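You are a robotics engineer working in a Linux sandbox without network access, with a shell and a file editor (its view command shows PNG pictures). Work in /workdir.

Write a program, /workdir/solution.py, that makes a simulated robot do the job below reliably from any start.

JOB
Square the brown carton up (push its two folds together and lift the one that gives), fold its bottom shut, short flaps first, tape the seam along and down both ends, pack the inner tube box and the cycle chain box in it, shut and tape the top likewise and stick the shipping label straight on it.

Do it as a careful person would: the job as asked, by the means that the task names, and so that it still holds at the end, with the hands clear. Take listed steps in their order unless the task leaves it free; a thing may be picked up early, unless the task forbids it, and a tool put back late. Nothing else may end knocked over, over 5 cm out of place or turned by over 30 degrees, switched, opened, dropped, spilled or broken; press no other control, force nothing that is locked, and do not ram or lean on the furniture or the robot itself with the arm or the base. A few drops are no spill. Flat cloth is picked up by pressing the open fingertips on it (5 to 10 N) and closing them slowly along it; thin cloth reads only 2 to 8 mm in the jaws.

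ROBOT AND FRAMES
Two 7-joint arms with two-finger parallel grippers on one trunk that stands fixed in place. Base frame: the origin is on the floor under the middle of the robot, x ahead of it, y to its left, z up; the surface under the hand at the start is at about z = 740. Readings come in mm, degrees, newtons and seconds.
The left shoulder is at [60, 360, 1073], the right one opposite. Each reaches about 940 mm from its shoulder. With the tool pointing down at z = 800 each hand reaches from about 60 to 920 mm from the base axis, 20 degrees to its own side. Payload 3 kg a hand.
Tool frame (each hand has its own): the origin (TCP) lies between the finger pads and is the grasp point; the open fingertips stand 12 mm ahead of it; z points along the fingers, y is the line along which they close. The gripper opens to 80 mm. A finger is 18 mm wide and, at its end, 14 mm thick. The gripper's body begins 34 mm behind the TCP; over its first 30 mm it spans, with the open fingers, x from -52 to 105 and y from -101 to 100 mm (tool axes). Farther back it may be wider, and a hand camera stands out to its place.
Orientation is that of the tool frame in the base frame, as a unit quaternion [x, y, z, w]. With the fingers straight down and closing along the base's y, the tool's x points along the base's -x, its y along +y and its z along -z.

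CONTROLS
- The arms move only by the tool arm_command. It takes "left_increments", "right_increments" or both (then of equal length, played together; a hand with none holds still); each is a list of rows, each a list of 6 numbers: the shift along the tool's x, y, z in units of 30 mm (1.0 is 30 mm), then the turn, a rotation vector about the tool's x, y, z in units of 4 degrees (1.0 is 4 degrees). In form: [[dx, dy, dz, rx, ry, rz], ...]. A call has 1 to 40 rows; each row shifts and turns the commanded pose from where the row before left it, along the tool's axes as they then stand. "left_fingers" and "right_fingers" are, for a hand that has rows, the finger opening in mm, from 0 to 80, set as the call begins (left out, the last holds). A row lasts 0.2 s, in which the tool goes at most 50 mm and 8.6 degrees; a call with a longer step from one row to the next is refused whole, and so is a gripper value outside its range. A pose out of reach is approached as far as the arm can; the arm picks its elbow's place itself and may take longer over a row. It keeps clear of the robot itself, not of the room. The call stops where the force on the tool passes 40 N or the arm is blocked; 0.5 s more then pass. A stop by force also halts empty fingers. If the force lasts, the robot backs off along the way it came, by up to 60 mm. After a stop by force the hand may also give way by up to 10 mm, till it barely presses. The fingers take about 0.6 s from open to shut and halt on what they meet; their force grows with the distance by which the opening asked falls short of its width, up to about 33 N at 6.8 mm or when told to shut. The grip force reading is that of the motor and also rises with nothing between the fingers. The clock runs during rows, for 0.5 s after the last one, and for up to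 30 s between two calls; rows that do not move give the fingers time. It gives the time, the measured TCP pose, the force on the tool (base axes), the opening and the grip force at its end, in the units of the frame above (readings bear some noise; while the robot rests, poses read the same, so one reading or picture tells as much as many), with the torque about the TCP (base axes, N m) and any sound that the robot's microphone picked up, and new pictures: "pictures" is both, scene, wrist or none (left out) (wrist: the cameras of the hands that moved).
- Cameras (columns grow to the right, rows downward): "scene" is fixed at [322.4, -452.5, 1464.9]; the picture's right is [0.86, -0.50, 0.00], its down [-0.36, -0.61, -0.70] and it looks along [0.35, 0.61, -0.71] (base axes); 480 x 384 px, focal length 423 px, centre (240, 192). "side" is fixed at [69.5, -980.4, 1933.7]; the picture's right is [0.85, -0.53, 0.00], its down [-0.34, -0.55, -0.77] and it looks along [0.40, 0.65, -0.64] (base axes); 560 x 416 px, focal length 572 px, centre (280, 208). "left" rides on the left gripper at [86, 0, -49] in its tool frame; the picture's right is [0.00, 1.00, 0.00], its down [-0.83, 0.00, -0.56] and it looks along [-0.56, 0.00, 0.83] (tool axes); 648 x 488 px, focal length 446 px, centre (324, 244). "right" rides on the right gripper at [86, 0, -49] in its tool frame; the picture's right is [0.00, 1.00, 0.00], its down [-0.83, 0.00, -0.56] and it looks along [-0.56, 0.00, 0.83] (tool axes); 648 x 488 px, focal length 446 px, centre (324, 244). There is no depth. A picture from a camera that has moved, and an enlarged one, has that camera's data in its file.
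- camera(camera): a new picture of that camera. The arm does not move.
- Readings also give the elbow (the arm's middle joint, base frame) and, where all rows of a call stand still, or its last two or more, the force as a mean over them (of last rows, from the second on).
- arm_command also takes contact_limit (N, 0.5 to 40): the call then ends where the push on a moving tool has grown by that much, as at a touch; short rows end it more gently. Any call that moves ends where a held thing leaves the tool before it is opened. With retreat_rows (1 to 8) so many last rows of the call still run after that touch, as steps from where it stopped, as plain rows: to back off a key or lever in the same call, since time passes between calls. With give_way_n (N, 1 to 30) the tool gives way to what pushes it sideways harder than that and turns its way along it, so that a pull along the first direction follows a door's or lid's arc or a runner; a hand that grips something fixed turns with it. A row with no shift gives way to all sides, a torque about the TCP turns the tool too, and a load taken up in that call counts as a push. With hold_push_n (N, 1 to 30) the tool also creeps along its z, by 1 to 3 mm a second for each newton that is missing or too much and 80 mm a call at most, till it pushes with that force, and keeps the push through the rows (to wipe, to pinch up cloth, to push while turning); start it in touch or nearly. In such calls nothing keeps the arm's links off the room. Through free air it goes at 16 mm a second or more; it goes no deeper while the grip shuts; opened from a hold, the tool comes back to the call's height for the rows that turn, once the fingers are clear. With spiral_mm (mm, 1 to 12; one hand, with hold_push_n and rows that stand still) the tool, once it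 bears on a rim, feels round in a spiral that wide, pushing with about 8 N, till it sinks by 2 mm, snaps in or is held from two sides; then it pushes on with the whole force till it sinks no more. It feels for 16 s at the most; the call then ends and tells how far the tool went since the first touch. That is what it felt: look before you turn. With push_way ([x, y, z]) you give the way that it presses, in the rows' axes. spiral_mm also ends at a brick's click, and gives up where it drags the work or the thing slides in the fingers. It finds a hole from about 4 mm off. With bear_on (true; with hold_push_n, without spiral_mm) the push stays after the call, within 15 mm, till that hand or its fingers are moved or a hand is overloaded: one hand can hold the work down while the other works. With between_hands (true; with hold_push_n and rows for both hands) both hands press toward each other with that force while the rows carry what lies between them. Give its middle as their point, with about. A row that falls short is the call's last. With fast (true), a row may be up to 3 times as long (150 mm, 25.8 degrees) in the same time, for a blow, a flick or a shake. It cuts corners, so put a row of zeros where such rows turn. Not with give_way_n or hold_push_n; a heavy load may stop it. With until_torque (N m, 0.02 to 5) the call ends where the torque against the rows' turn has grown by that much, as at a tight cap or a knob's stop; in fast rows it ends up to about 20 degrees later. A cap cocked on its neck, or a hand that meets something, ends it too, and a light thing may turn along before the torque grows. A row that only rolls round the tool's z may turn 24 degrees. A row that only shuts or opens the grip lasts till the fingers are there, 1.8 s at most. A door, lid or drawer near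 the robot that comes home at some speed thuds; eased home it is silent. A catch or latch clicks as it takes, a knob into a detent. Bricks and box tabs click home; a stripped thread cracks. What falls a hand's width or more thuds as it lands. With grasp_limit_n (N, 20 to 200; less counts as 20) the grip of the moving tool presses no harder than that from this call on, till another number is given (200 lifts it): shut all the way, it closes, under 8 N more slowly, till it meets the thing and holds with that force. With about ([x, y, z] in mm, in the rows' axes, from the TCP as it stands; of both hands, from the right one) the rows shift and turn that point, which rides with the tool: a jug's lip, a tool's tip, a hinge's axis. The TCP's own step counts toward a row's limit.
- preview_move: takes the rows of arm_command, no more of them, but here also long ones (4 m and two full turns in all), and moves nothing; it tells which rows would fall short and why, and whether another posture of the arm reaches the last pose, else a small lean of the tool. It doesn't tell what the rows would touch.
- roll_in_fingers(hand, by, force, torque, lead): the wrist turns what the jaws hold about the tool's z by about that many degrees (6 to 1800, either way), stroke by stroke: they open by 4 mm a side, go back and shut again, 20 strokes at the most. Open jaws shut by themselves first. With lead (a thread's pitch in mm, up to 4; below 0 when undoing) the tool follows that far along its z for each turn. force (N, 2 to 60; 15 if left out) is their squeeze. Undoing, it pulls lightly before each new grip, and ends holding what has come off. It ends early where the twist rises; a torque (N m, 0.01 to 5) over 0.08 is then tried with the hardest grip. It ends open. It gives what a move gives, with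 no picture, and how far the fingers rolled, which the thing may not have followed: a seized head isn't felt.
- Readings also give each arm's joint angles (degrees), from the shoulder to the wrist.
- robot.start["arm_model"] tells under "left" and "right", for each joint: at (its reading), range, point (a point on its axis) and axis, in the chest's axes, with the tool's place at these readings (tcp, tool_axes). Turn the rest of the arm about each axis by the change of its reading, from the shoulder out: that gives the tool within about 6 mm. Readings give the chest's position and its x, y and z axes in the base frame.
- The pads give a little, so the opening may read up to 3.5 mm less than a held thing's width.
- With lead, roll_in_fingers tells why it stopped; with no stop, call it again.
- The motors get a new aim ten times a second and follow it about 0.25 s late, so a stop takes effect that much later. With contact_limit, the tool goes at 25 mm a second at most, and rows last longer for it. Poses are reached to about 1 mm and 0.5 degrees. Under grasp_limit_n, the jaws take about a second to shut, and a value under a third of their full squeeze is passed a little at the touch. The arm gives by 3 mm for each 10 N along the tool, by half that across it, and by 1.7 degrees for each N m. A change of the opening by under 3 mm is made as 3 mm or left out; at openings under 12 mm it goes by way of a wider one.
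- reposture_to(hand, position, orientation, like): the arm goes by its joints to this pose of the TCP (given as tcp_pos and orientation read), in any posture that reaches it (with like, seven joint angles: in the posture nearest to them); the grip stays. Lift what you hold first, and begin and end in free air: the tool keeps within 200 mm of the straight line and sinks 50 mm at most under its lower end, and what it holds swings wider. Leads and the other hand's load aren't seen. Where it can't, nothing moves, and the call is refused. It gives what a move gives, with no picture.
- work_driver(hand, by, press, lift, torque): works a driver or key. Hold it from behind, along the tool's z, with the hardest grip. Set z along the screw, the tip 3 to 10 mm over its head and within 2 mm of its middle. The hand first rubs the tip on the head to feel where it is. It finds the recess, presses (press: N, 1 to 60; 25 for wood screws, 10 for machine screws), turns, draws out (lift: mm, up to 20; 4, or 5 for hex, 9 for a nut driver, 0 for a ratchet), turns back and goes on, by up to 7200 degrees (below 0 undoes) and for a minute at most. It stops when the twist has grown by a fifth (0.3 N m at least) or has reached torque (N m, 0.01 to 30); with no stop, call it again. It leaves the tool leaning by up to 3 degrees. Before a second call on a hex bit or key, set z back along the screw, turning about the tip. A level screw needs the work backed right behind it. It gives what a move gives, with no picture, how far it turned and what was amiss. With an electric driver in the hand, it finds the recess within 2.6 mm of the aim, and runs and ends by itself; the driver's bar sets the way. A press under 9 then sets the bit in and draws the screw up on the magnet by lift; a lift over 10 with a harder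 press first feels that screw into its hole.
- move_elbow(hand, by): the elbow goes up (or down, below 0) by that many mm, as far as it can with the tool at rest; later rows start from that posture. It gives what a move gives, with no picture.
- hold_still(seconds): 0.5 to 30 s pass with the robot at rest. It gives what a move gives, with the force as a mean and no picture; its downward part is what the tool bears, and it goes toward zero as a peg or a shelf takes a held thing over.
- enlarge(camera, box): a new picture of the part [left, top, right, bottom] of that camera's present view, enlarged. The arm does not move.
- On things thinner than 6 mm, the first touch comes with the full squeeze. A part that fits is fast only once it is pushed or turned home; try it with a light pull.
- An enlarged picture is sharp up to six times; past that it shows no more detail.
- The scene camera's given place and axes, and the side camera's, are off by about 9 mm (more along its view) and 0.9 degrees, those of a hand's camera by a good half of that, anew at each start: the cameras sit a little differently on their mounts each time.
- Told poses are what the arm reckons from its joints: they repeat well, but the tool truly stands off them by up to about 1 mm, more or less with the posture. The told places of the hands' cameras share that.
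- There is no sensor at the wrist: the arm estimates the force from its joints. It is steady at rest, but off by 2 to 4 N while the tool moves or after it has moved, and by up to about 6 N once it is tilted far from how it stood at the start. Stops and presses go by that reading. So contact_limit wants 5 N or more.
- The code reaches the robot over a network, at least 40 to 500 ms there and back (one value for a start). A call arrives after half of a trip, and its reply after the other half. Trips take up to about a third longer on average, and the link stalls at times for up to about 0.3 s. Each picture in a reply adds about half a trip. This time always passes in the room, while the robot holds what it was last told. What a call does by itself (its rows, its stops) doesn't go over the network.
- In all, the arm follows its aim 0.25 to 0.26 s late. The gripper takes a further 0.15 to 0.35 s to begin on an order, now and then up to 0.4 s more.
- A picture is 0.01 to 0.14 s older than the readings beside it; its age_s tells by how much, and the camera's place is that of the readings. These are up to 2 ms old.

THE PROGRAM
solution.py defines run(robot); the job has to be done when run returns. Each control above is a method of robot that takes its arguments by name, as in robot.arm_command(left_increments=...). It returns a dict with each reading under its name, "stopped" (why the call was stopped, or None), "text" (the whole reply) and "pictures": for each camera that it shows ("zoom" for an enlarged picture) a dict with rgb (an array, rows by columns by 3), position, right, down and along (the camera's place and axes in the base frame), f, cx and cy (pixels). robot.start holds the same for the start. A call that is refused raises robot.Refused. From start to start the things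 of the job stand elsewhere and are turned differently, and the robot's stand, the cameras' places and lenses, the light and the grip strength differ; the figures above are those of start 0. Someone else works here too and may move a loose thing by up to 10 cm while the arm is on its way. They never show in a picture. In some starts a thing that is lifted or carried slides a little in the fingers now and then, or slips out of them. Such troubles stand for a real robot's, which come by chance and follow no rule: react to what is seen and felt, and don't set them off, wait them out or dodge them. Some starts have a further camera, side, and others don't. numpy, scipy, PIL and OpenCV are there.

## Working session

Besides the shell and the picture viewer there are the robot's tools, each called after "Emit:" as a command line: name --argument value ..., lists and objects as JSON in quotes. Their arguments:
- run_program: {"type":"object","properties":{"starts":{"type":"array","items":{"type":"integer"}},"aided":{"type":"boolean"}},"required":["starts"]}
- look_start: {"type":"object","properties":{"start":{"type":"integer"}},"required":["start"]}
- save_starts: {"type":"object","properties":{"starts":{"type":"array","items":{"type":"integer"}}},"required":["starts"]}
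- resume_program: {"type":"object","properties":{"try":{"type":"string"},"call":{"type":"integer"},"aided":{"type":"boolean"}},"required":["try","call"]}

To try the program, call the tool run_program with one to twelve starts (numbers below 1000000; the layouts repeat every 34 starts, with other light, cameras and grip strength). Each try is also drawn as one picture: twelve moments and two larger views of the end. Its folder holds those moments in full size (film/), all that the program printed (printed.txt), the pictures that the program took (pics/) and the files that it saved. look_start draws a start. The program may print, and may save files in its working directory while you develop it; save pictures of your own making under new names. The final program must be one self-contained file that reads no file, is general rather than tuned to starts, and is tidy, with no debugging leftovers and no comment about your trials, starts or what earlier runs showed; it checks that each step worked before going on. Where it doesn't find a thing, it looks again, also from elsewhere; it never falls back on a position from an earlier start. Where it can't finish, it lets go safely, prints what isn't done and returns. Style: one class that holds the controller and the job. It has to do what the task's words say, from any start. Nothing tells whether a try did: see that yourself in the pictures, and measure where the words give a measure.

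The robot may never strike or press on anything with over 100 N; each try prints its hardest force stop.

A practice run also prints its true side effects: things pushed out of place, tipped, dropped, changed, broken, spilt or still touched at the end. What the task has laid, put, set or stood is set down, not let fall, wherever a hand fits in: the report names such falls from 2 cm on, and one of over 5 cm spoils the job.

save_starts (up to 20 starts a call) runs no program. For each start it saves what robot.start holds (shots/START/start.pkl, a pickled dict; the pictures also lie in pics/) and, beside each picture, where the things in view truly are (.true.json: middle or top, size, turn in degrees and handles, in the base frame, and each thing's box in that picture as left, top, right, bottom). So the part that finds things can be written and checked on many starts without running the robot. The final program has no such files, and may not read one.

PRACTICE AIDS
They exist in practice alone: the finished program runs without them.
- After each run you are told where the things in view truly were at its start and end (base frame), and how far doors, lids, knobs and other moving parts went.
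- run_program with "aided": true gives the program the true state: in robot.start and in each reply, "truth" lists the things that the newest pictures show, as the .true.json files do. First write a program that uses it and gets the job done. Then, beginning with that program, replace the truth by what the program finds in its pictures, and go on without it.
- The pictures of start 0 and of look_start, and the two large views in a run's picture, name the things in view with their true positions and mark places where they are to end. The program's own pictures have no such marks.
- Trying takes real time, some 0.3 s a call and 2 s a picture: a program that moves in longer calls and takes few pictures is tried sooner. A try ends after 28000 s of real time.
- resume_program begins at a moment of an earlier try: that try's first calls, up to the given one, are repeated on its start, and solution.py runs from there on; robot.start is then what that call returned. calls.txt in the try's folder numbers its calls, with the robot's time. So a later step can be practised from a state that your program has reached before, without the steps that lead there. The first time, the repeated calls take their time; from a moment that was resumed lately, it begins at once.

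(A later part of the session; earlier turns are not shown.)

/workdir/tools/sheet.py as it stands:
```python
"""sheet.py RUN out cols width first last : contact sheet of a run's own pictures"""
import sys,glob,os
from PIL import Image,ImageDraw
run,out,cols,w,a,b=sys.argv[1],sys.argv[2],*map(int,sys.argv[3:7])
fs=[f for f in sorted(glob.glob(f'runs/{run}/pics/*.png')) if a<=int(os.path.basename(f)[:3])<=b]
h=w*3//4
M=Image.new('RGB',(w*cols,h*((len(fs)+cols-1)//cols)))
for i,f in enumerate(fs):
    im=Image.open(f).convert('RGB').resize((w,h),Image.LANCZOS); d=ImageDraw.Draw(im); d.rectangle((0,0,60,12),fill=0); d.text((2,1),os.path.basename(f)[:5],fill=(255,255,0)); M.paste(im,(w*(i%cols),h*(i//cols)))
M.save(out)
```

```bash
cd /workdir; sed -n 1,110p src/3_eyes.py; sed -n 226,270p src/3_eyes.py; sed -n 321,365p src/3_eyes.py; sed -n 1,112p src/1b_looks.py
```

```text
    # ------------------------------------------------------------------ pictures

    def snap(self, hand):
        """A new picture of a hand's camera, each pixel sorted by its kind of colour."""
        self.wait(0.5)
        picture = self.robot.camera(camera=hand)["pictures"][hand]
        rgb = cv2.GaussianBlur(picture["rgb"].astype(np.float32), (0, 0), 0.8) + 4
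        tint = np.log(rgb[..., ::2] / rgb[..., 1:2])
        green = (tint < -0.09).all(-1) & (rgb[..., 1] > 40)
        if green.mean() > 0.15 or hand not in self.table_colour:
            self.table_colour[hand] = np.median(rgb[green], 0) if green.any() else vec(100, 122, 100)
        table = self.table_colour[hand].astype(np.float32)
        kinds = norm(tint[..., None, :] - np.log(table[::2] / table[1]) - TINTS).argmin(-1).astype(np.uint8)
        by_orange = cv2.dilate(np.uint8(kinds == KINDS.index("orange")), np.ones((7, 7))) > 0
        kinds[by_orange & (kinds == KINDS.index("card"))] = KINDS.index("orange")
        light = rgb[..., 1] / table[1]
        kinds[(light < 0.15) | ((kinds == KINDS.index("white")) & (light < 0.9))] = KINDS.index("dark")
        view = dict(hand=hand, kinds=kinds, light=light, redness=tint[..., 0] - tint[..., 1], f=picture["f"],
                    centre=vec(picture["cx"], picture["cy"]) - 0.5,
                    camera=frame(picture["position"], picture["along"], picture["right"]))
        in_the_way = [self.standing(OTHER[hand])]
        for side in HANDS:
            fingers = finger_balls(self.opening(side) - 5)
            in_the_way.append((carried(self.tool(side), fingers[:, :3]), fingers[:, 3] + 5))
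        centres, radii = map(np.concatenate, zip(*in_the_way))
        depths = carried(inverse(view["camera"]), centres)[:, 2]
        for at, depth, radius in zip(self.project(view, centres), depths, radii):
            if depth > radius and norm(at) < 3000:
                cv2.circle(kinds, tuple(map(int, at)), int(1.2 * view["f"] * radius / depth), HIDDEN, -1)
        kinds[:3] = kinds[-3:] = kinds[:, :3] = kinds[:, -3:] = HIDDEN
        return view

    def look(self, target, reach, count=2, slants=(0, -15), headings=range(0, 360, 30)):
        """Pictures of a point from well apart, taken about `reach` away and if possible past the carton."""
        views, used, waiting, busy = [], [], [], self.busy
        carton = self.things.get("carton", ())
        outside = self.gap(target[None], 0, carton) > 20
        for hand in [hand for hand in HANDS if hand not in busy] * 3:
            if len(used) == count:
                break
            if hand in waiting:
                views += [self.snap(one) for one in waiting]
                waiting, self.busy = [], busy
            options = [(a, slant) for a in headings for slant in slants
                       if all(abs(wrap(a - b)) > 65 - 10 * len(used) for b in used)]
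            eyes = np.array([place(*target[:2], a, target[2]) @ spin(Y, slant) @ lean(
                reach * vec(-sind(31), 0, cosd(31)), -X, 0) for a, slant in options])
            rated = self.rate([[{hand: [eye @ shift(-CAMERA)]}] for eye in eyes])
            sight = self.gap(np.linspace(target, eyes[:, :3, 3], 20, axis=1), 0, carton)
            scores = np.minimum([score for score, _ in rated], np.where(outside & (sight < 10), 1.5, np.inf))
            for i in np.argsort(self.random.rand(len(scores)) - scores)[:3]:
                if scores[i] > 1 and self.bring(rated[i][1]):
                    used.append(options[i][0])
                    waiting.append(hand)
                    self.busy = busy | set(waiting)
                    break
        self.busy = busy
        if not used and not busy:
            raise RuntimeError("the arms find no way to look there")
        return views + [self.snap(hand) for hand in waiting + [*busy]]

    def project(self, view, points, mount=None):
        local = carried(inverse(view["camera"] @ (self.mounts[view["hand"]] if mount is None else mount)), points)
        return view["f"] * local[..., :2] / np.maximum(local[..., 2:], 1) + view["centre"]

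    @staticmethod
    def pixels(image, at):
        at = np.clip(at + 0.5, 0, vec(*image.shape[1::-1]) - 1).astype(np.int32)
        return image[at[..., 1], at[..., 0]]

    def silhouette(self, view, parts):
        shape = np.zeros_like(view["kinds"])
        for part in np.clip(self.project(view, parts), -3000, 3000):
            cv2.fillConvexPoly(shape, cv2.convexHull(np.round(16 * part).astype(np.int32)), 1, shift=4)
        return shape > 0

    def match(self, views, marks, poses):
        """How well the pictures show the marks' colours (1 at best) for a thing at each pose."""
        total = np.zeros(len(poses))
        for points, colours in marks:
            cloud = carried(poses, points)
            kinds = np.array([self.pixels(view["kinds"], self.project(view, cloud)) for view in views])
            seen = (kinds != HIDDEN).sum((0, 2))
            total += worth(colours, -0.4)[kinds].sum((0, 2)) / np.maximum(seen + 0.1 * len(points), 0.7 * len(points))
        return total / len(marks)

    def search(self, views, marks, near, radius, turn):
        """The pose on the table, within so far of `near`, at which the marks match best, and how well."""
        def grid(poses, radius, step, turn, angle):
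            moves = patch((-radius, -radius, 0), (radius, radius, 0), step)
            poses = np.array([pose @ spin(Z, a) for pose in poses for a in np.arange(-turn, turn + 1, angle)])
            poses = np.repeat(poses[None], len(moves), 0)
            poses[..., :3, 3] += moves[:, None]
            return poses.reshape(-1, 4, 4)

        def best(poses, marks, count):
            scores = np.concatenate([self.match(views, marks, poses[i:i + 2000]) for i in range(0, len(poses), 2000)])
            scores -= (norm((poses - near)[:, :3, 3]) + 60 * norm((poses - near)[:, :3, 0])) / 20000
            order = np.argsort(-scores)[:count]
            return poses[order], scores[order]

        poses, points = grid([near], radius, 14, turn, 12), np.vstack([points for points, _ in marks])
        poses = poses[(poses[:, :3, 3] @ self.edge[:3] > self.edge[3]) & (self.gap(carried(
            poses, corners(points.min(0), points.max(0))[::2]), 0, (self.room["left"], self.room["back"])) > -60)]
        if not len(poses):
            return near, -1.0
        few = [(points[::len(points) // 12 + 1], colours) for points, colours in marks]
        poses, scores = best(grid(best(best(poses, few, 1500)[0], marks, 20)[0], 8, 4, 6, 3), marks, 1)
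        return poses[0], scores[0]

    def find_all(self, views):
        near = frame(self.bench, Z, self.edge[:3])
        found = [self.find(name, views, near, 560) for name in LOOKS if name != "leaflet"]
        if self.find("leaflet", views, near @ shift(280 * X), 300, 36):
            sheet = block(self.at["leaflet"] @ spin(Y, 35), (-3, -215, 0), (300, 215, 325))
            self.room["leaflet"] = np.vstack([sheet[[1, 3, 4]], [[0, 0, 1, TABLE + 270]]])
        return all(found)

    def past_carton(self, view):
        """The picture, with the carton counting as hiding what may lie behind it."""
        if "carton" not in self.things:
            return view
        card = np.isin(view["kinds"], [KINDS.index("card"), KINDS.index("dark")])
        card &= self.silhouette(view, carried(self.at["carton"], self.carton()))
        return dict(view, kinds=np.where(card, HIDDEN, view["kinds"]))

    def find(self, name, views, near, radius, turn=180):
        views, found = list(map(self.past_carton, views)), []
        for looks in WAYS_UP.get(name, [LOOKS[name]]):
            pose, score = self.search(views, looks["marks"], near, radius, turn)
            if score > 0.55:
                fitted, _, share = self.fit(views, lambda: looks["outline"], looks["colours"], pose)
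                found.append((share + score / 2 - 0.1 * len(found), looks, fitted if share > 0.45 else pose))
        if found:
            _, self.looks[name], pose = max(found, key=lambda entry: entry[0])
            self.mark(name, pose)
        return bool(found)

    def mark(self, name, pose):
        self.at[name] = pose
        self.things[name] = [block(pose, low, high) for low, high in self.looks[name]["boxes"]]

    def see(self, name):
        """Find a thing anew from close by, searching more and more of the table if it is gone."""
        def found(reach, radius):
            return self.find(name, self.look(carried(self.at[name], 40 * Z), reach), self.at[name], radius)

        if not found(340, 120):
            if not (found(480, 220) or found(560, 560)
                    or self.find(name, self.look(self.bench, 560, 4, (-15,)), self.at[name], 560)):
                raise RuntimeError("the %s is not found" % name)
            found(340, 42)
        return self.at[name]

    def carton(self):
    def see_carton(self):
        """Look at the carton, first for the way it should rest now and then for any other."""
        expected = dict(pose=self.at["carton"], attitude=self.attitude, shear=self.shear, flaps=self.flaps)
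        may_be_upturned = self.under and (self.attitude != "standing" or min(self.flaps) < 45)
        others = [(attitude, 90) for attitude in ATTITUDES if may_be_upturned or attitude != "on its head"]
        if not self.under:
            others += [("on its side", shear) for shear in (2, 25, 45, 68)]
        for reach, fair in ((490, 0.62), (540, 0.55), (600, 0.5)):
            views = self.look(carried(self.at["carton"], self.carton().mean((0, 1))), reach)
            self.follow_others(views)
            likely = [(self.attitude, self.shear, 112, 36)]
            for guesses, enough in ((likely, 0.75), (likely + [(*other, reach / 2, 180) for other in others], fair)):
                if self.find_carton(views, guesses) > enough:
                    return
                self.expect(**expected)
        if not self.busy:
            raise RuntimeError("the carton is not made out")

    def follow_others(self, views):
        """Look for things that the pictures show to have left their places."""
        for name in self.things.keys() - {"carton"}:
            if self.match(views, self.looks[name]["marks"], self.at[name][None])[0] < -0.2:
                self.find(name, views, self.at[name], 126)

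    def handle_angle(self):
        """The angle of the gun's handle in the jaws: it shows the wider, the nearer it is to the camera."""
        view, rows = self.snap("right"), np.arange(180, 310, 10)
        widths = np.maximum((view["kinds"][rows] == KINDS.index("red")).sum(1), 1)
        points = 20.5 * (np.outer(rows - view["centre"][1], Y) + view["f"] * Z) / widths[:, None]
        x, _, z = carried(inverse(self.tool("right")) @ view["camera"] @ self.mounts["right"], points).T
        return np.median(np.degrees(np.arctan2(-z, x) - np.arcsin(8 / np.maximum(np.hypot(x, z), 8))))

    def in_place(self, name, hands):
        """Whether a thing is still where it was seen, judged from where the hands hover."""
        pose, looks = self.at[name], self.looks.get(name)
        parts, colours = (looks["outline"], looks["colours"]) if looks else (self.carton(), CARD)
        found = [self.edges(self.snap(hand), carried(pose, parts), colours, 10) for hand in hands]
        on_edge, in_sight = np.sum([(len(points[0]), count) for points, count in found], 0)
        if on_edge > 0.55 * (in_sight - 10) or distance(pose, self.doubted) < 8:
            return True
        self.doubted = pose
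        return False

# What things look like, each in its own frame on the table: the convex parts of its outline
# (part, corner, 3), the colours inside it, points with the colour that they show (marks), and
# the boxes that the arms keep out of.

KINDS = ("table", "white", "card", "orange", "red", "blue", "dark", "hidden")
HIDDEN = KINDS.index("hidden")
# The first colours' log(red / green) and log(blue / green), less those of the table.
TINTS = np.array([[0, 0], [0.2, 0.17], [0.55, -0.3], [0.85, -0.7], [1.1, 0.05], [-0.3, 0.65]], np.float32)
CARD = ("card", "orange")
CAMERA = vec(86, 0, -49)         # in the tool's frame
# The middle of the fingertips' near edges, and that of their far edges, in a hand camera's frame.
NEAR_TIPS, FAR_TIPS = np.array([[0, 29.7, 94], [0, 44.6, 104]])
# How the carton may rest. Its own y runs along the seam and its z toward the flaps to fold next.
ATTITUDES = {"standing": np.eye(4), "on its head": spin(Y, 180),
             "on its side": frame(np.zeros(3), -Y, Z), "on its end": frame(np.zeros(3), Y, X)}
LYING = ("on its side", "on its end")
# The tape gun's x runs from its handle to its nose, and its z is up as it lies.
ROLLER, HUB = vec(141, -50, 29), vec(36, 9.5, 51)
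GUN_GRASP = lean(vec(-34, -17.5, 29), -X, 0)
GUN_BALLS = np.column_stack([
    carried(inverse(GUN_GRASP), np.array([[-140, -17, 29], [-90, -17, 29], [35, 10, 29], [135, -40, 29]])),
    [20, 20, 58, 32]])


def worth(colours, other):
    """What each kind of pixel counts for where one of `colours` is expected."""
    return np.array([1 if kind in colours else {"table": -1, "hidden": 0}.get(kind, other) for kind in KINDS],
                    np.float32)


def carton_parts(attitude, under, shear, *flaps):
    """The carton's four walls, the flaps to fold next (the long ones first) and the other flaps."""
    across = vec(sind(shear), -cosd(shear), 0)
    walls, upper, lower = [], [], []
    for angle, middle, run, half, crease in zip(flaps, (75 * across, -75 * across, 110 * Y, -110 * Y),
                                                (Y, -Y, -across, across), (110, 110, 75, 75), (45.5, 45.5, 42, 42)):
        wall, hinge = frame(middle, Z, np.cross(run, Z)), vec(1.75, 0, crease)
        flap = corners((0, 3 - half, crease), (3.5, half - 3, crease + 75))
        walls.append(carried(wall, corners((0, -half, -crease), (3.5, half, crease))))
        upper.append(carried(wall @ spin(Y, -angle, hinge), flap))
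        lower.append(carried(wall @ spin(X, 180) @ spin(Y, -under, hinge), flap))
    rest = ATTITUDES[attitude] @ spin(Z, 90 - shear if attitude == "on its end" else 0)
    parts = carried(rest, np.array(walls + upper + lower))
    return parts - Z * parts[:4 if attitude in LYING else 12, :, 2].min()


def hanging_label(sag):
    """The label in strips as it hangs from the fingers: y runs along it from the pinch, z out of its face."""
    along = np.linspace(0, 1, 6)[:, None]
    middle = 112 * along * Y - sag * along ** 2 * Z
    return np.array([[at + side * X for at in ends for side in (-38, 38)] for ends in zip(middle, middle[1:])])


def scatter(parts, spacing):
    """Points spread over convex parts, a little inside their edges."""
    parts = parts + 0.08 * (parts.mean(1, keepdims=True) - parts)
    points = ((parts[:, :, None] + parts[:, None]) / 2).reshape(-1, 3)
    return points[np.unique(np.round(points / spacing), axis=0, return_index=True)[1]]


def patch(low, high, spacing):
    return np.array(list(itertools.product(*(np.linspace(a, b, int(round((b - a) / spacing)) + 1)
                                             for a, b in zip(low, high)))))


def arc(at, radius, first=0, last=315):
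    angles = np.linspace(first, last, 8)
    return at + radius * np.column_stack([cosd(angles), sind(angles), np.zeros(8)])


def box_looks(colour, length, width, height):
    low, high = vec(-length / 2, -width / 2, 0), vec(length / 2, width / 2, height)
    one, band, two = (patch((6 - length / 2, part * width, height), (length / 2 - 6, part * width, height), 11)
                      for part in (-0.36, 0, 0.36))
    return dict(outline=corners(low, high)[None], colours=(colour, "white", "dark", "card"), boxes=[(low, high)],
                size=(length, width, height), marks=[(np.vstack([one, two]), (colour,)), (band, ("white", "dark"))])


# The boxes' looks as they lie flat and as they lie on a long side.
GOODS = {name: (box_looks(colour, length, width, height), box_looks(colour, length, height, width))
         for name, colour, length, width, height in (("inner tube box", "blue", 115, 52, 48),
                                                     ("cycle chain box", "orange", 100, 54, 32))}
LOOKS = {
    **{name: ways[0] for name, ways in GOODS.items()},
    "label": dict(
        outline=corners((-38, -57, 75), (38, 57, 75))[None], colours=("white",),
        boxes=[((-60, -33, 0), (60, 85, 76)), ((-66, -39, 0), (66, 91, 76)), ((-51, -63, 60), (51, -33, 76))],
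        marks=[(patch((-33, -52, 75), (33, 52, 75), 16), ("white",)),
               (np.vstack([patch((-50, -25, 72), (-50, 75, 72), 14), patch((50, -25, 72), (50, 75, 72), 14),
                           patch((-40, 72, 72), (40, 72, 72), 14)]), ("dark",))]),
    "tape gun": dict(
        outline=np.array([corners((-153.5, -28, 15), (-24.5, -7.5, 39)), arc(HUB, 38, 0, 180), arc(HUB, 38, 180, 360)]),
        colours=("red",),
        boxes=[((-153, -28, 0), (-18, -6, 44)), ((60, -63, 0), (153, -15, 58)),
               ((-18, -21, 0), (89, 40, 58)), ((5, -44, 0), (66, 63, 58)), ((-7, -33, 0), (78, 52, 58))],
        marks=[(np.vstack([patch((-148, -17, 38), (-28, -17, 38), 10), arc(HUB, 30)]), ("red",)),
               (arc(HUB + 3 * Z, 46), CARD)]),
    "leaflet": dict(
        outline=carried(spin(Y, 35), corners((0, -210, 0), (1, 210, 320)))[None], colours=("white", "card"), boxes=[],
        marks=[(carried(spin(Y, 35), patch((0, -200, 10), (0, 200, 250), 50)), ("white",)),
               (patch((-12, -200, 0), (-12, 200, 0), 20), ("table",))])}
FLIPPED_GUN = dict(
    outline=np.array([[(-42, -23, 53), (-42, 32, 53), (102, 48, 63), (66, -23, 61)],
                      [(66, -23, 61), (102, 48, 63), (141, 58, 66), (147, 49, 66)]], float),
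    colours=("white",), boxes=[((-153, -63, 0), (153, 63, 66))],
    marks=[(patch((-146, 17, 32), (-56, 17, 32), 10), ("red",)),
           (np.vstack([patch((-30, -12, 54), (60, 24, 54), 18), patch((80, 34, 60), (110, 34, 60), 10)]), ("white",)),
           (arc(vec(34, -10, 50), 45, 215, 325), CARD)])
WAYS_UP = {**GOODS, "tape gun": (LOOKS["tape gun"], FLIPPED_GUN)}
```

```bash
cd /workdir; ls runs/115_start2055/pics | grep png | tr '\n' ' ' | tail -c 1300; python3 tools/sheet.py 115_start2055 /tmp/s1.png 8 200 345 560
```

```text
 469_right.png 473_left.png 475_right.png 479_left.png 481_right.png 485_left.png 487_right.png 497_left.png 499_right.png 502_left.png 505_left.png 508_left.png 520_left.png 522_right.png 525_left.png 529_left.png 531_right.png 538_left.png 540_right.png 547_left.png 549_right.png 557_left.png 559_right.png 565_left.png 567_right.png 574_left.png 576_right.png 581_left.png 586_left.png 589_right.png 593_left.png 595_right.png 599_left.png 601_right.png 606_left.png 608_right.png 612_left.png 616_left.png 620_left.png 622_right.png 628_left.png 631_left.png 635_left.png 640_left.png 642_right.png 646_left.png 648_right.png 652_left.png 654_right.png 658_left.png 662_left.png 667_left.png 669_right.png 672_left.png 676_left.png 678_right.png 685_left.png 687_right.png 691_left.png 693_right.png 697_left.png 699_right.png 703_left.png 706_left.png 711_left.png 713_right.png 717_left.png 719_right.png 722_left.png 726_left.png 728_right.png 732_left.png 734_right.png 738_left.png 740_right.png 744_left.png 746_right.png 750_left.png 754_left.png 759_left.png 761_right.png 765_left.png 767_right.png 771_left.png 776_left.png 778_right.png 785_left.png 787_right.png 794_left.png 796_right.png 799_left.png 802_left.png 808_left.png 815_left.png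 817_right.png 821_left.png 823_right.png 
```

View /tmp/s1.png

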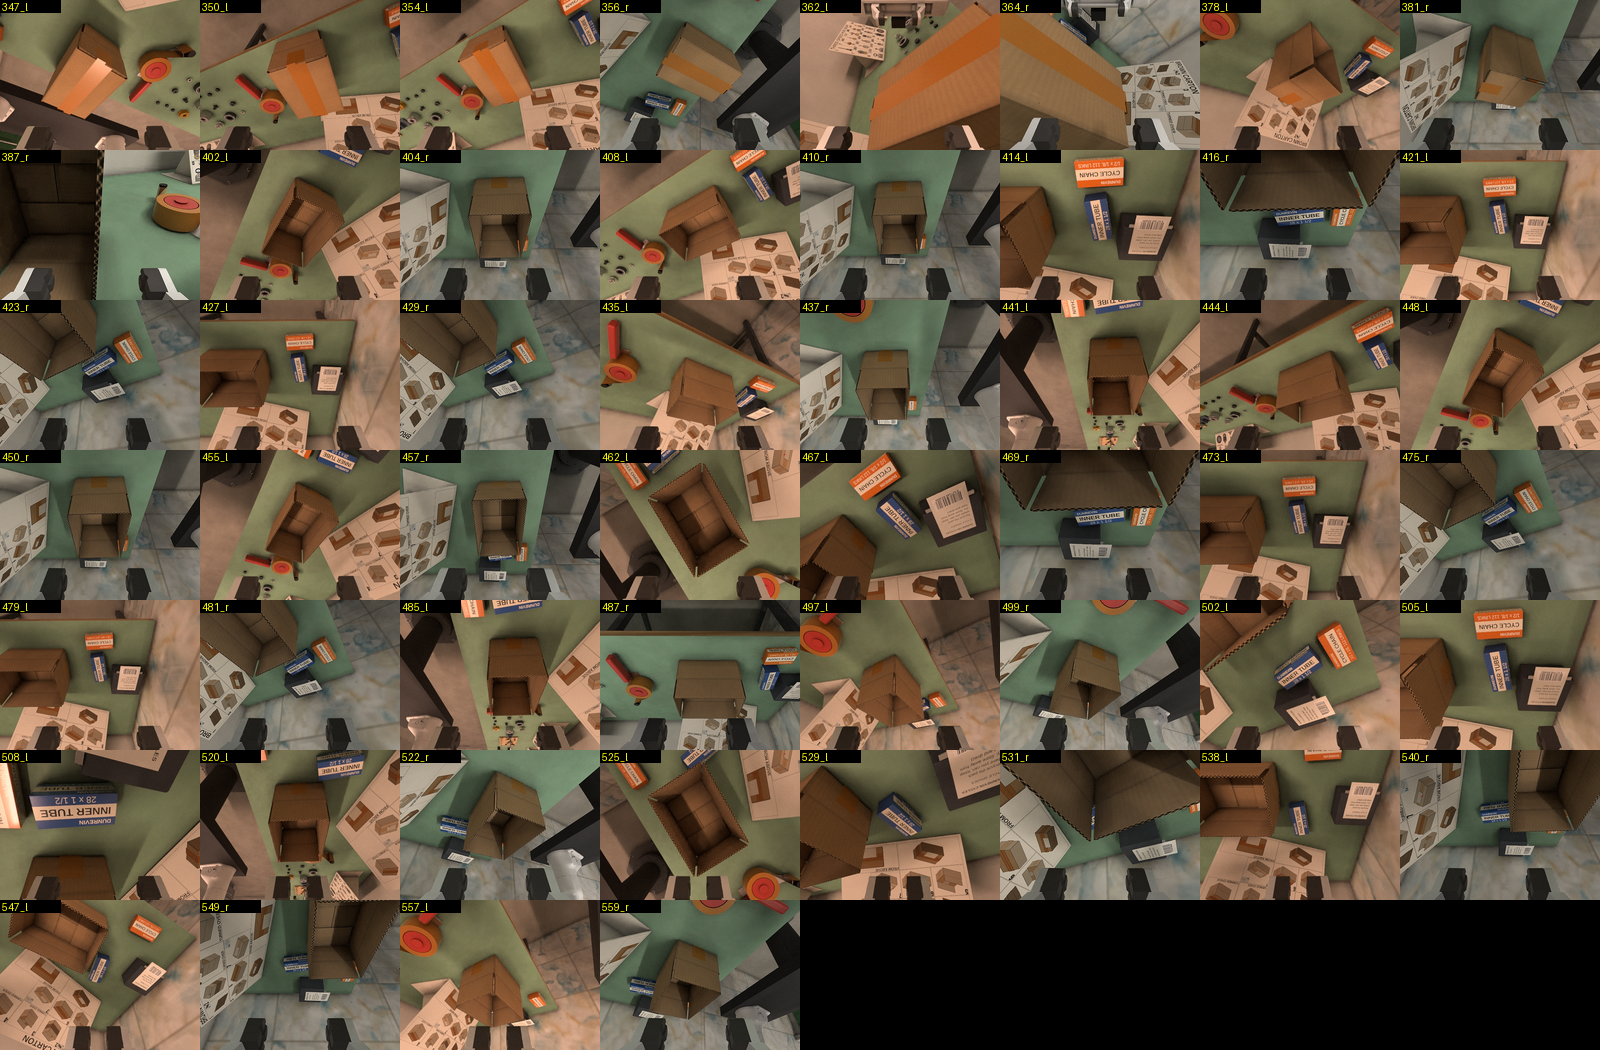

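```bash
cd /workdir && wc -l src/*.py && cat src/1_head.py src/1b_looks.py
```

```text
   199 src/1_head.py
   111 src/1b_looks.py
   462 src/2_arm.py
   363 src/3_eyes.py
   303 src/4_script.py
   516 src/5_job.py
     2 src/9_tail.py
   130 src/dev.py
  2086 total
"""Make up a carton, pack two boxes in it, tape it shut and label it, with two arms.

Lengths are in mm, angles in degrees, forces in N. A pose is a 4 x 4 matrix. A script is a list
of steps, and a step holds way points for one hand or both and how to run through them. The
same script is first rated on a model of the arms and the room and then played on the robot.
"""
import collections
import contextlib
import functools
import itertools

import cv2
import numpy as np
from numpy.lib.stride_tricks import sliding_window_view
from scipy.sparse.csgraph import dijkstra
from scipy.spatial.transform import Rotation

X, Y, Z = np.eye(3)
HANDS = ("left", "right")
OTHER = {"left": "right", "right": "left"}
TABLE = 740.0

FLAT = 370.3                     # the flat carton from fold to fold
UPTURNED, UPRIGHT = 163.0, 89.0  # the short flaps' creases over the table, either way up
SQUEEZE = 12.0                   # the force with which both hands carry the carton
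NO_BALLS = np.zeros((0, 4))
HOLDS = [(25, 10), (25, 0), (70, 25)]
FOLDS = [(hand, side * X) for hand in HANDS for side in (1, -1)]

# Balls (x, y, z, radius) that fill a hand, in its tool frame: wrist, body, motor, camera.
HAND_BALLS = np.array(
    [[0, 0, -245, 50], [0, 0, -190, 50], [0, 0, -140, 46]]
    + [[0, y, z, 21] for y in (-81, -42, 0, 42, 81) for z in (-55, -88)]
    + [[-33, 0, -64, 21], [52, 0, -90, 20], [92, 0, -64, 20]], float)
ARM_RADII = np.array([90, 90, 75, 65, 62, 64, 64, 60, 58, 42, 42, 54, 54, 55], float)
FINGER = 46.0                    # how far the fingers stand out of the hand's balls
WRIST = slice(7, 14)             # the balls of the forearm and the wrist


def vec(*numbers):
    return np.array(numbers, float)


def norm(v):
    return np.linalg.norm(v, axis=-1)


def unit(v):
    return v / np.maximum(norm(v), 1e-9)[..., None]


def sind(a):
    return np.sin(np.radians(a))


def cosd(a):
    return np.cos(np.radians(a))


def wrap(a, period=360.0):
    return (a + period / 2) % period - period / 2


def shift(v):
    pose = np.eye(4)
    pose[:3, 3] = v
    return pose


def spin(axis, degrees, about=np.zeros(3)):
    pose = np.eye(4)
    pose[:3, :3] = Rotation.from_rotvec(unit(axis) * np.radians(degrees)).as_matrix()
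    pose[:3, 3] = about - pose[:3, :3] @ about
    return pose


def frame(at, z, x):
    z = unit(z)
    x = unit(x - z * (z @ x))
    pose = shift(at)
    pose[:3, :3] = np.column_stack([x, np.cross(z, x), z])
    return pose


def place(x, y, yaw, z=TABLE):
    return shift(vec(x, y, z)) @ spin(Z, yaw)


def heading(pose):
    return np.degrees(np.arctan2(pose[1, 0], pose[0, 0]))


def lean(at, way, degrees):
    """A hand leaning from straight down toward `way`, with its camera on the upper side."""
    way = unit(way)
    return frame(at, way * sind(degrees) - Z * cosd(degrees), way * cosd(degrees) + Z * sind(degrees))


def by_tip(pose):
    """The hand moved so that the lower edge of its fingertips is where its grasp point was."""
    return pose @ shift(vec(7, 0, -11))


def pressing_at(at, way, degrees):
    """A hand leaning toward `way`, or away from it, whose fingertips touch a level top at that point."""
    return lean(at, way, degrees) @ shift(-(12.6 + abs(degrees) / 8) * Z)


def finger_balls(width):
    return np.array([[0, side * (width / 2 + out), z, radius]
                     for side in (1, -1) for out, z, radius in ((7, 3, 10), (12, -20, 14))])


def corners(low, high):
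    return np.array(list(itertools.product(*zip(low, high))), float)


def outline_points(half):
    """Points along a rectangle about the origin in the plane z = 0."""
    ring = corners(-vec(*half), half)[[0, 1, 3, 2, 0]]
    points = np.concatenate([np.linspace(a, b, 14, endpoint=False) for a, b in zip(ring, ring[1:])])
    return np.column_stack([points, np.zeros(len(points))])


def distance(one, two):
    """How far two poses are apart, a degree counting as 3 mm."""
    turn = np.arccos(np.clip((np.sum(one[:3, :3] * two[:3, :3]) - 1) / 2, -1, 1))
    return norm(one[:3, 3] - two[:3, 3]) + 3 * np.degrees(turn)


def between(start, end, part):
    """The pose that part of the way from one pose to another."""
    pose = shift(start[:3, 3] + part * (end[:3, 3] - start[:3, 3]))
    turn = Rotation.from_matrix(end[:3, :3] @ start[:3, :3].T).as_rotvec()
    pose[:3, :3] = Rotation.from_rotvec(part * turn).as_matrix() @ start[:3, :3]
    return pose


def inverse(pose):
    return np.linalg.inv(pose)


def carried(pose, points):
    return points @ np.swapaxes(pose[..., :3, :3], -1, -2) + pose[..., None, :3, 3].reshape(
        pose.shape[:-2] + (1,) * (np.ndim(points) > 1) + (3,))


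def block(pose, low, high):
    """The six planes (outward normal, offset) of a box given in the frame `pose`."""
    normals = np.vstack([pose[:3, :3].T, -pose[:3, :3].T])
    return np.column_stack([normals, normals @ pose[:3, 3] + np.r_[high, -np.array(low, float)]])


def dense(way, step, turn):
    """Fill in way points (point, hand, 4, 4) so that no hand's step or turn is too large."""
    before, after = way[:-1], way[1:]
    turns = np.swapaxes(before[..., :3, :3], -1, -2) @ after[..., :3, :3]
    turns = Rotation.from_matrix(turns.reshape(-1, 3, 3)).as_rotvec().reshape(turns.shape[:-1])
    shifts = after[..., :3, 3] - before[..., :3, 3]
    counts = np.maximum(norm(shifts) / step, np.degrees(norm(turns)) / turn).max(1)
    counts = np.maximum(1, np.ceil(counts)).astype(int)
    leg = np.repeat(np.arange(len(counts)), counts)
    part = np.concatenate([np.arange(1, n + 1) / n for n in counts])[:, None, None]
    out = before[leg]
    out[..., :3, 3] += shifts[leg] * part
    out[..., :3, :3] = out[..., :3, :3] @ Rotation.from_rotvec(
        (turns[leg] * part).reshape(-1, 3)).as_matrix().reshape(out[..., :3, :3].shape)
    return np.concatenate([way[:1], out])


def side_by_side(step, now):
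    """The way points of a step for all hands in `now`; a hand with fewer waits at its last."""
    ways = [[pose] + list(step.get(hand, ())) for hand, pose in now.items()]
    length = max(2, *map(len, ways))
    return np.stack([way + way[-1:] * (length - len(way)) for way in ways], 1)


def placed(pose, script):
    return [{key: [pose @ p for p in value] if key in HANDS else value
             for key, value in step.items()} for step in script]


def timeline(script):
    """Each hand's poses all through a script, coarsely spaced and in step with each other."""
    now = {hand: next(step[hand][0] for step in script if hand in step)
           for hand in HANDS if any(hand in step for step in script)}
    way = [np.stack(list(now.values()))[None]]
    for step in script:
        way.append(side_by_side(step, now)[1:])
        now = dict(zip(now, way[-1][-1]))
    way = dense(np.concatenate(way), 60, 12)
    travelled = np.cumsum(np.r_[0, np.maximum(
        norm(np.diff(way[..., :3, 3], axis=0)) / 30,
        np.abs(np.diff(way[..., :3, :3], axis=0)).max((-1, -2)) / 0.1).max(1)])
    keep = np.r_[True, np.diff(np.floor(travelled)) > 0]
    keep[-1] = True
    return dict(zip(now, np.swapaxes(way[keep], 0, 1)))


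# What things look like, each in its own frame on the table: the convex parts of its outline
# (part, corner, 3), the colours inside it, points with the colour that they show (marks), and
# the boxes that the arms keep out of.

KINDS = ("table", "white", "card", "orange", "red", "blue", "dark", "hidden")
HIDDEN = KINDS.index("hidden")
# The first colours' log(red / green) and log(blue / green), less those of the table.
TINTS = np.array([[0, 0], [0.2, 0.17], [0.55, -0.3], [0.85, -0.7], [1.1, 0.05], [-0.3, 0.65]], np.float32)
CARD = ("card", "orange")
CAMERA = vec(86, 0, -49)         # in the tool's frame
# The middle of the fingertips' near edges, and that of their far edges, in a hand camera's frame.
NEAR_TIPS, FAR_TIPS = np.array([[0, 29.7, 94], [0, 44.6, 104]])
# How the carton may rest. Its own y runs along the seam and its z toward the flaps to fold next.
ATTITUDES = {"standing": np.eye(4), "on its head": spin(Y, 180),
             "on its side": frame(np.zeros(3), -Y, Z), "on its end": frame(np.zeros(3), Y, X)}
LYING = ("on its side", "on its end")
# The tape gun's x runs from its handle to its nose, and its z is up as it lies.
ROLLER, HUB = vec(141, -50, 29), vec(36, 9.5, 51)
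GUN_GRASP = lean(vec(-34, -17.5, 29), -X, 0)
GUN_BALLS = np.column_stack([
    carried(inverse(GUN_GRASP), np.array([[-140, -17, 29], [-90, -17, 29], [35, 10, 29], [135, -40, 29]])),
    [20, 20, 58, 32]])


def worth(colours, other):
    """What each kind of pixel counts for where one of `colours` is expected."""
    return np.array([1 if kind in colours else {"table": -1, "hidden": 0}.get(kind, other) for kind in KINDS],
                    np.float32)


def carton_parts(attitude, under, shear, *flaps):
    """The carton's four walls, the flaps to fold next (the long ones first) and the other flaps."""
    across = vec(sind(shear), -cosd(shear), 0)
    walls, upper, lower = [], [], []
    for angle, middle, run, half, crease in zip(flaps, (75 * across, -75 * across, 110 * Y, -110 * Y),
                                                (Y, -Y, -across, across), (110, 110, 75, 75), (45.5, 45.5, 42, 42)):
        wall, hinge = frame(middle, Z, np.cross(run, Z)), vec(1.75, 0, crease)
        flap = corners((0, 3 - half, crease), (3.5, half - 3, crease + 75))
        walls.append(carried(wall, corners((0, -half, -crease), (3.5, half, crease))))
        upper.append(carried(wall @ spin(Y, -angle, hinge), flap))
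        lower.append(carried(wall @ spin(X, 180) @ spin(Y, -under, hinge), flap))
    rest = ATTITUDES[attitude] @ spin(Z, 90 - shear if attitude == "on its end" else 0)
    parts = carried(rest, np.array(walls + upper + lower))
    return parts - Z * parts[:4 if attitude in LYING else 12, :, 2].min()


def hanging_label(sag):
    """The label in strips as it hangs from the fingers: y runs along it from the pinch, z out of its face."""
    along = np.linspace(0, 1, 6)[:, None]
    middle = 112 * along * Y - sag * along ** 2 * Z
    return np.array([[at + side * X for at in ends for side in (-38, 38)] for ends in zip(middle, middle[1:])])


def scatter(parts, spacing):
    """Points spread over convex parts, a little inside their edges."""
    parts = parts + 0.08 * (parts.mean(1, keepdims=True) - parts)
    points = ((parts[:, :, None] + parts[:, None]) / 2).reshape(-1, 3)
    return points[np.unique(np.round(points / spacing), axis=0, return_index=True)[1]]


def patch(low, high, spacing):
    return np.array(list(itertools.product(*(np.linspace(a, b, int(round((b - a) / spacing)) + 1)
                                             for a, b in zip(low, high)))))


def arc(at, radius, first=0, last=315):
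    angles = np.linspace(first, last, 8)
    return at + radius * np.column_stack([cosd(angles), sind(angles), np.zeros(8)])


def box_looks(colour, length, width, height):
    low, high = vec(-length / 2, -width / 2, 0), vec(length / 2, width / 2, height)
    one, band, two = (patch((6 - length / 2, part * width, height), (length / 2 - 6, part * width, height), 11)
                      for part in (-0.36, 0, 0.36))
    return dict(outline=corners(low, high)[None], colours=(colour, "white", "dark", "card"), boxes=[(low, high)],
                size=(length, width, height), marks=[(np.vstack([one, two]), (colour,)), (band, ("white", "dark"))])


# The boxes' looks as they lie flat and as they lie on a long side.
GOODS = {name: (box_looks(colour, length, width, height), box_looks(colour, length, height, width))
         for name, colour, length, width, height in (("inner tube box", "blue", 115, 52, 48),
                                                     ("cycle chain box", "orange", 100, 54, 32))}
LOOKS = {
    **{name: ways[0] for name, ways in GOODS.items()},
    "label": dict(
        outline=corners((-38, -57, 75), (38, 57, 75))[None], colours=("white",),
        boxes=[((-60, -33, 0), (60, 85, 76)), ((-66, -39, 0), (66, 91, 76)), ((-51, -63, 60), (51, -33, 76))],
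        marks=[(patch((-33, -52, 75), (33, 52, 75), 16), ("white",)),
               (np.vstack([patch((-50, -25, 72), (-50, 75, 72), 14), patch((50, -25, 72), (50, 75, 72), 14),
                           patch((-40, 72, 72), (40, 72, 72), 14)]), ("dark",))]),
    "tape gun": dict(
        outline=np.array([corners((-153.5, -28, 15), (-24.5, -7.5, 39)), arc(HUB, 38, 0, 180), arc(HUB, 38, 180, 360)]),
        colours=("red",),
        boxes=[((-153, -28, 0), (-18, -6, 44)), ((60, -63, 0), (153, -15, 58)),
               ((-18, -21, 0), (89, 40, 58)), ((5, -44, 0), (66, 63, 58)), ((-7, -33, 0), (78, 52, 58))],
        marks=[(np.vstack([patch((-148, -17, 38), (-28, -17, 38), 10), arc(HUB, 30)]), ("red",)),
               (arc(HUB + 3 * Z, 46), CARD)]),
    "leaflet": dict(
        outline=carried(spin(Y, 35), corners((0, -210, 0), (1, 210, 320)))[None], colours=("white", "card"), boxes=[],
        marks=[(carried(spin(Y, 35), patch((0, -200, 10), (0, 200, 250), 50)), ("white",)),
               (patch((-12, -200, 0), (-12, 200, 0), 20), ("table",))])}
FLIPPED_GUN = dict(
    outline=np.array([[(-42, -23, 53), (-42, 32, 53), (102, 48, 63), (66, -23, 61)],
                      [(66, -23, 61), (102, 48, 63), (141, 58, 66), (147, 49, 66)]], float),
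    colours=("white",), boxes=[((-153, -63, 0), (153, 63, 66))],
    marks=[(patch((-146, 17, 32), (-56, 17, 32), 10), ("red",)),
           (np.vstack([patch((-30, -12, 54), (60, 24, 54), 18), patch((80, 34, 60), (110, 34, 60), 10)]), ("white",)),
           (arc(vec(34, -10, 50), 45, 215, 325), CARD)])
WAYS_UP = {**GOODS, "tape gun": (LOOKS["tape gun"], FLIPPED_GUN)}
```

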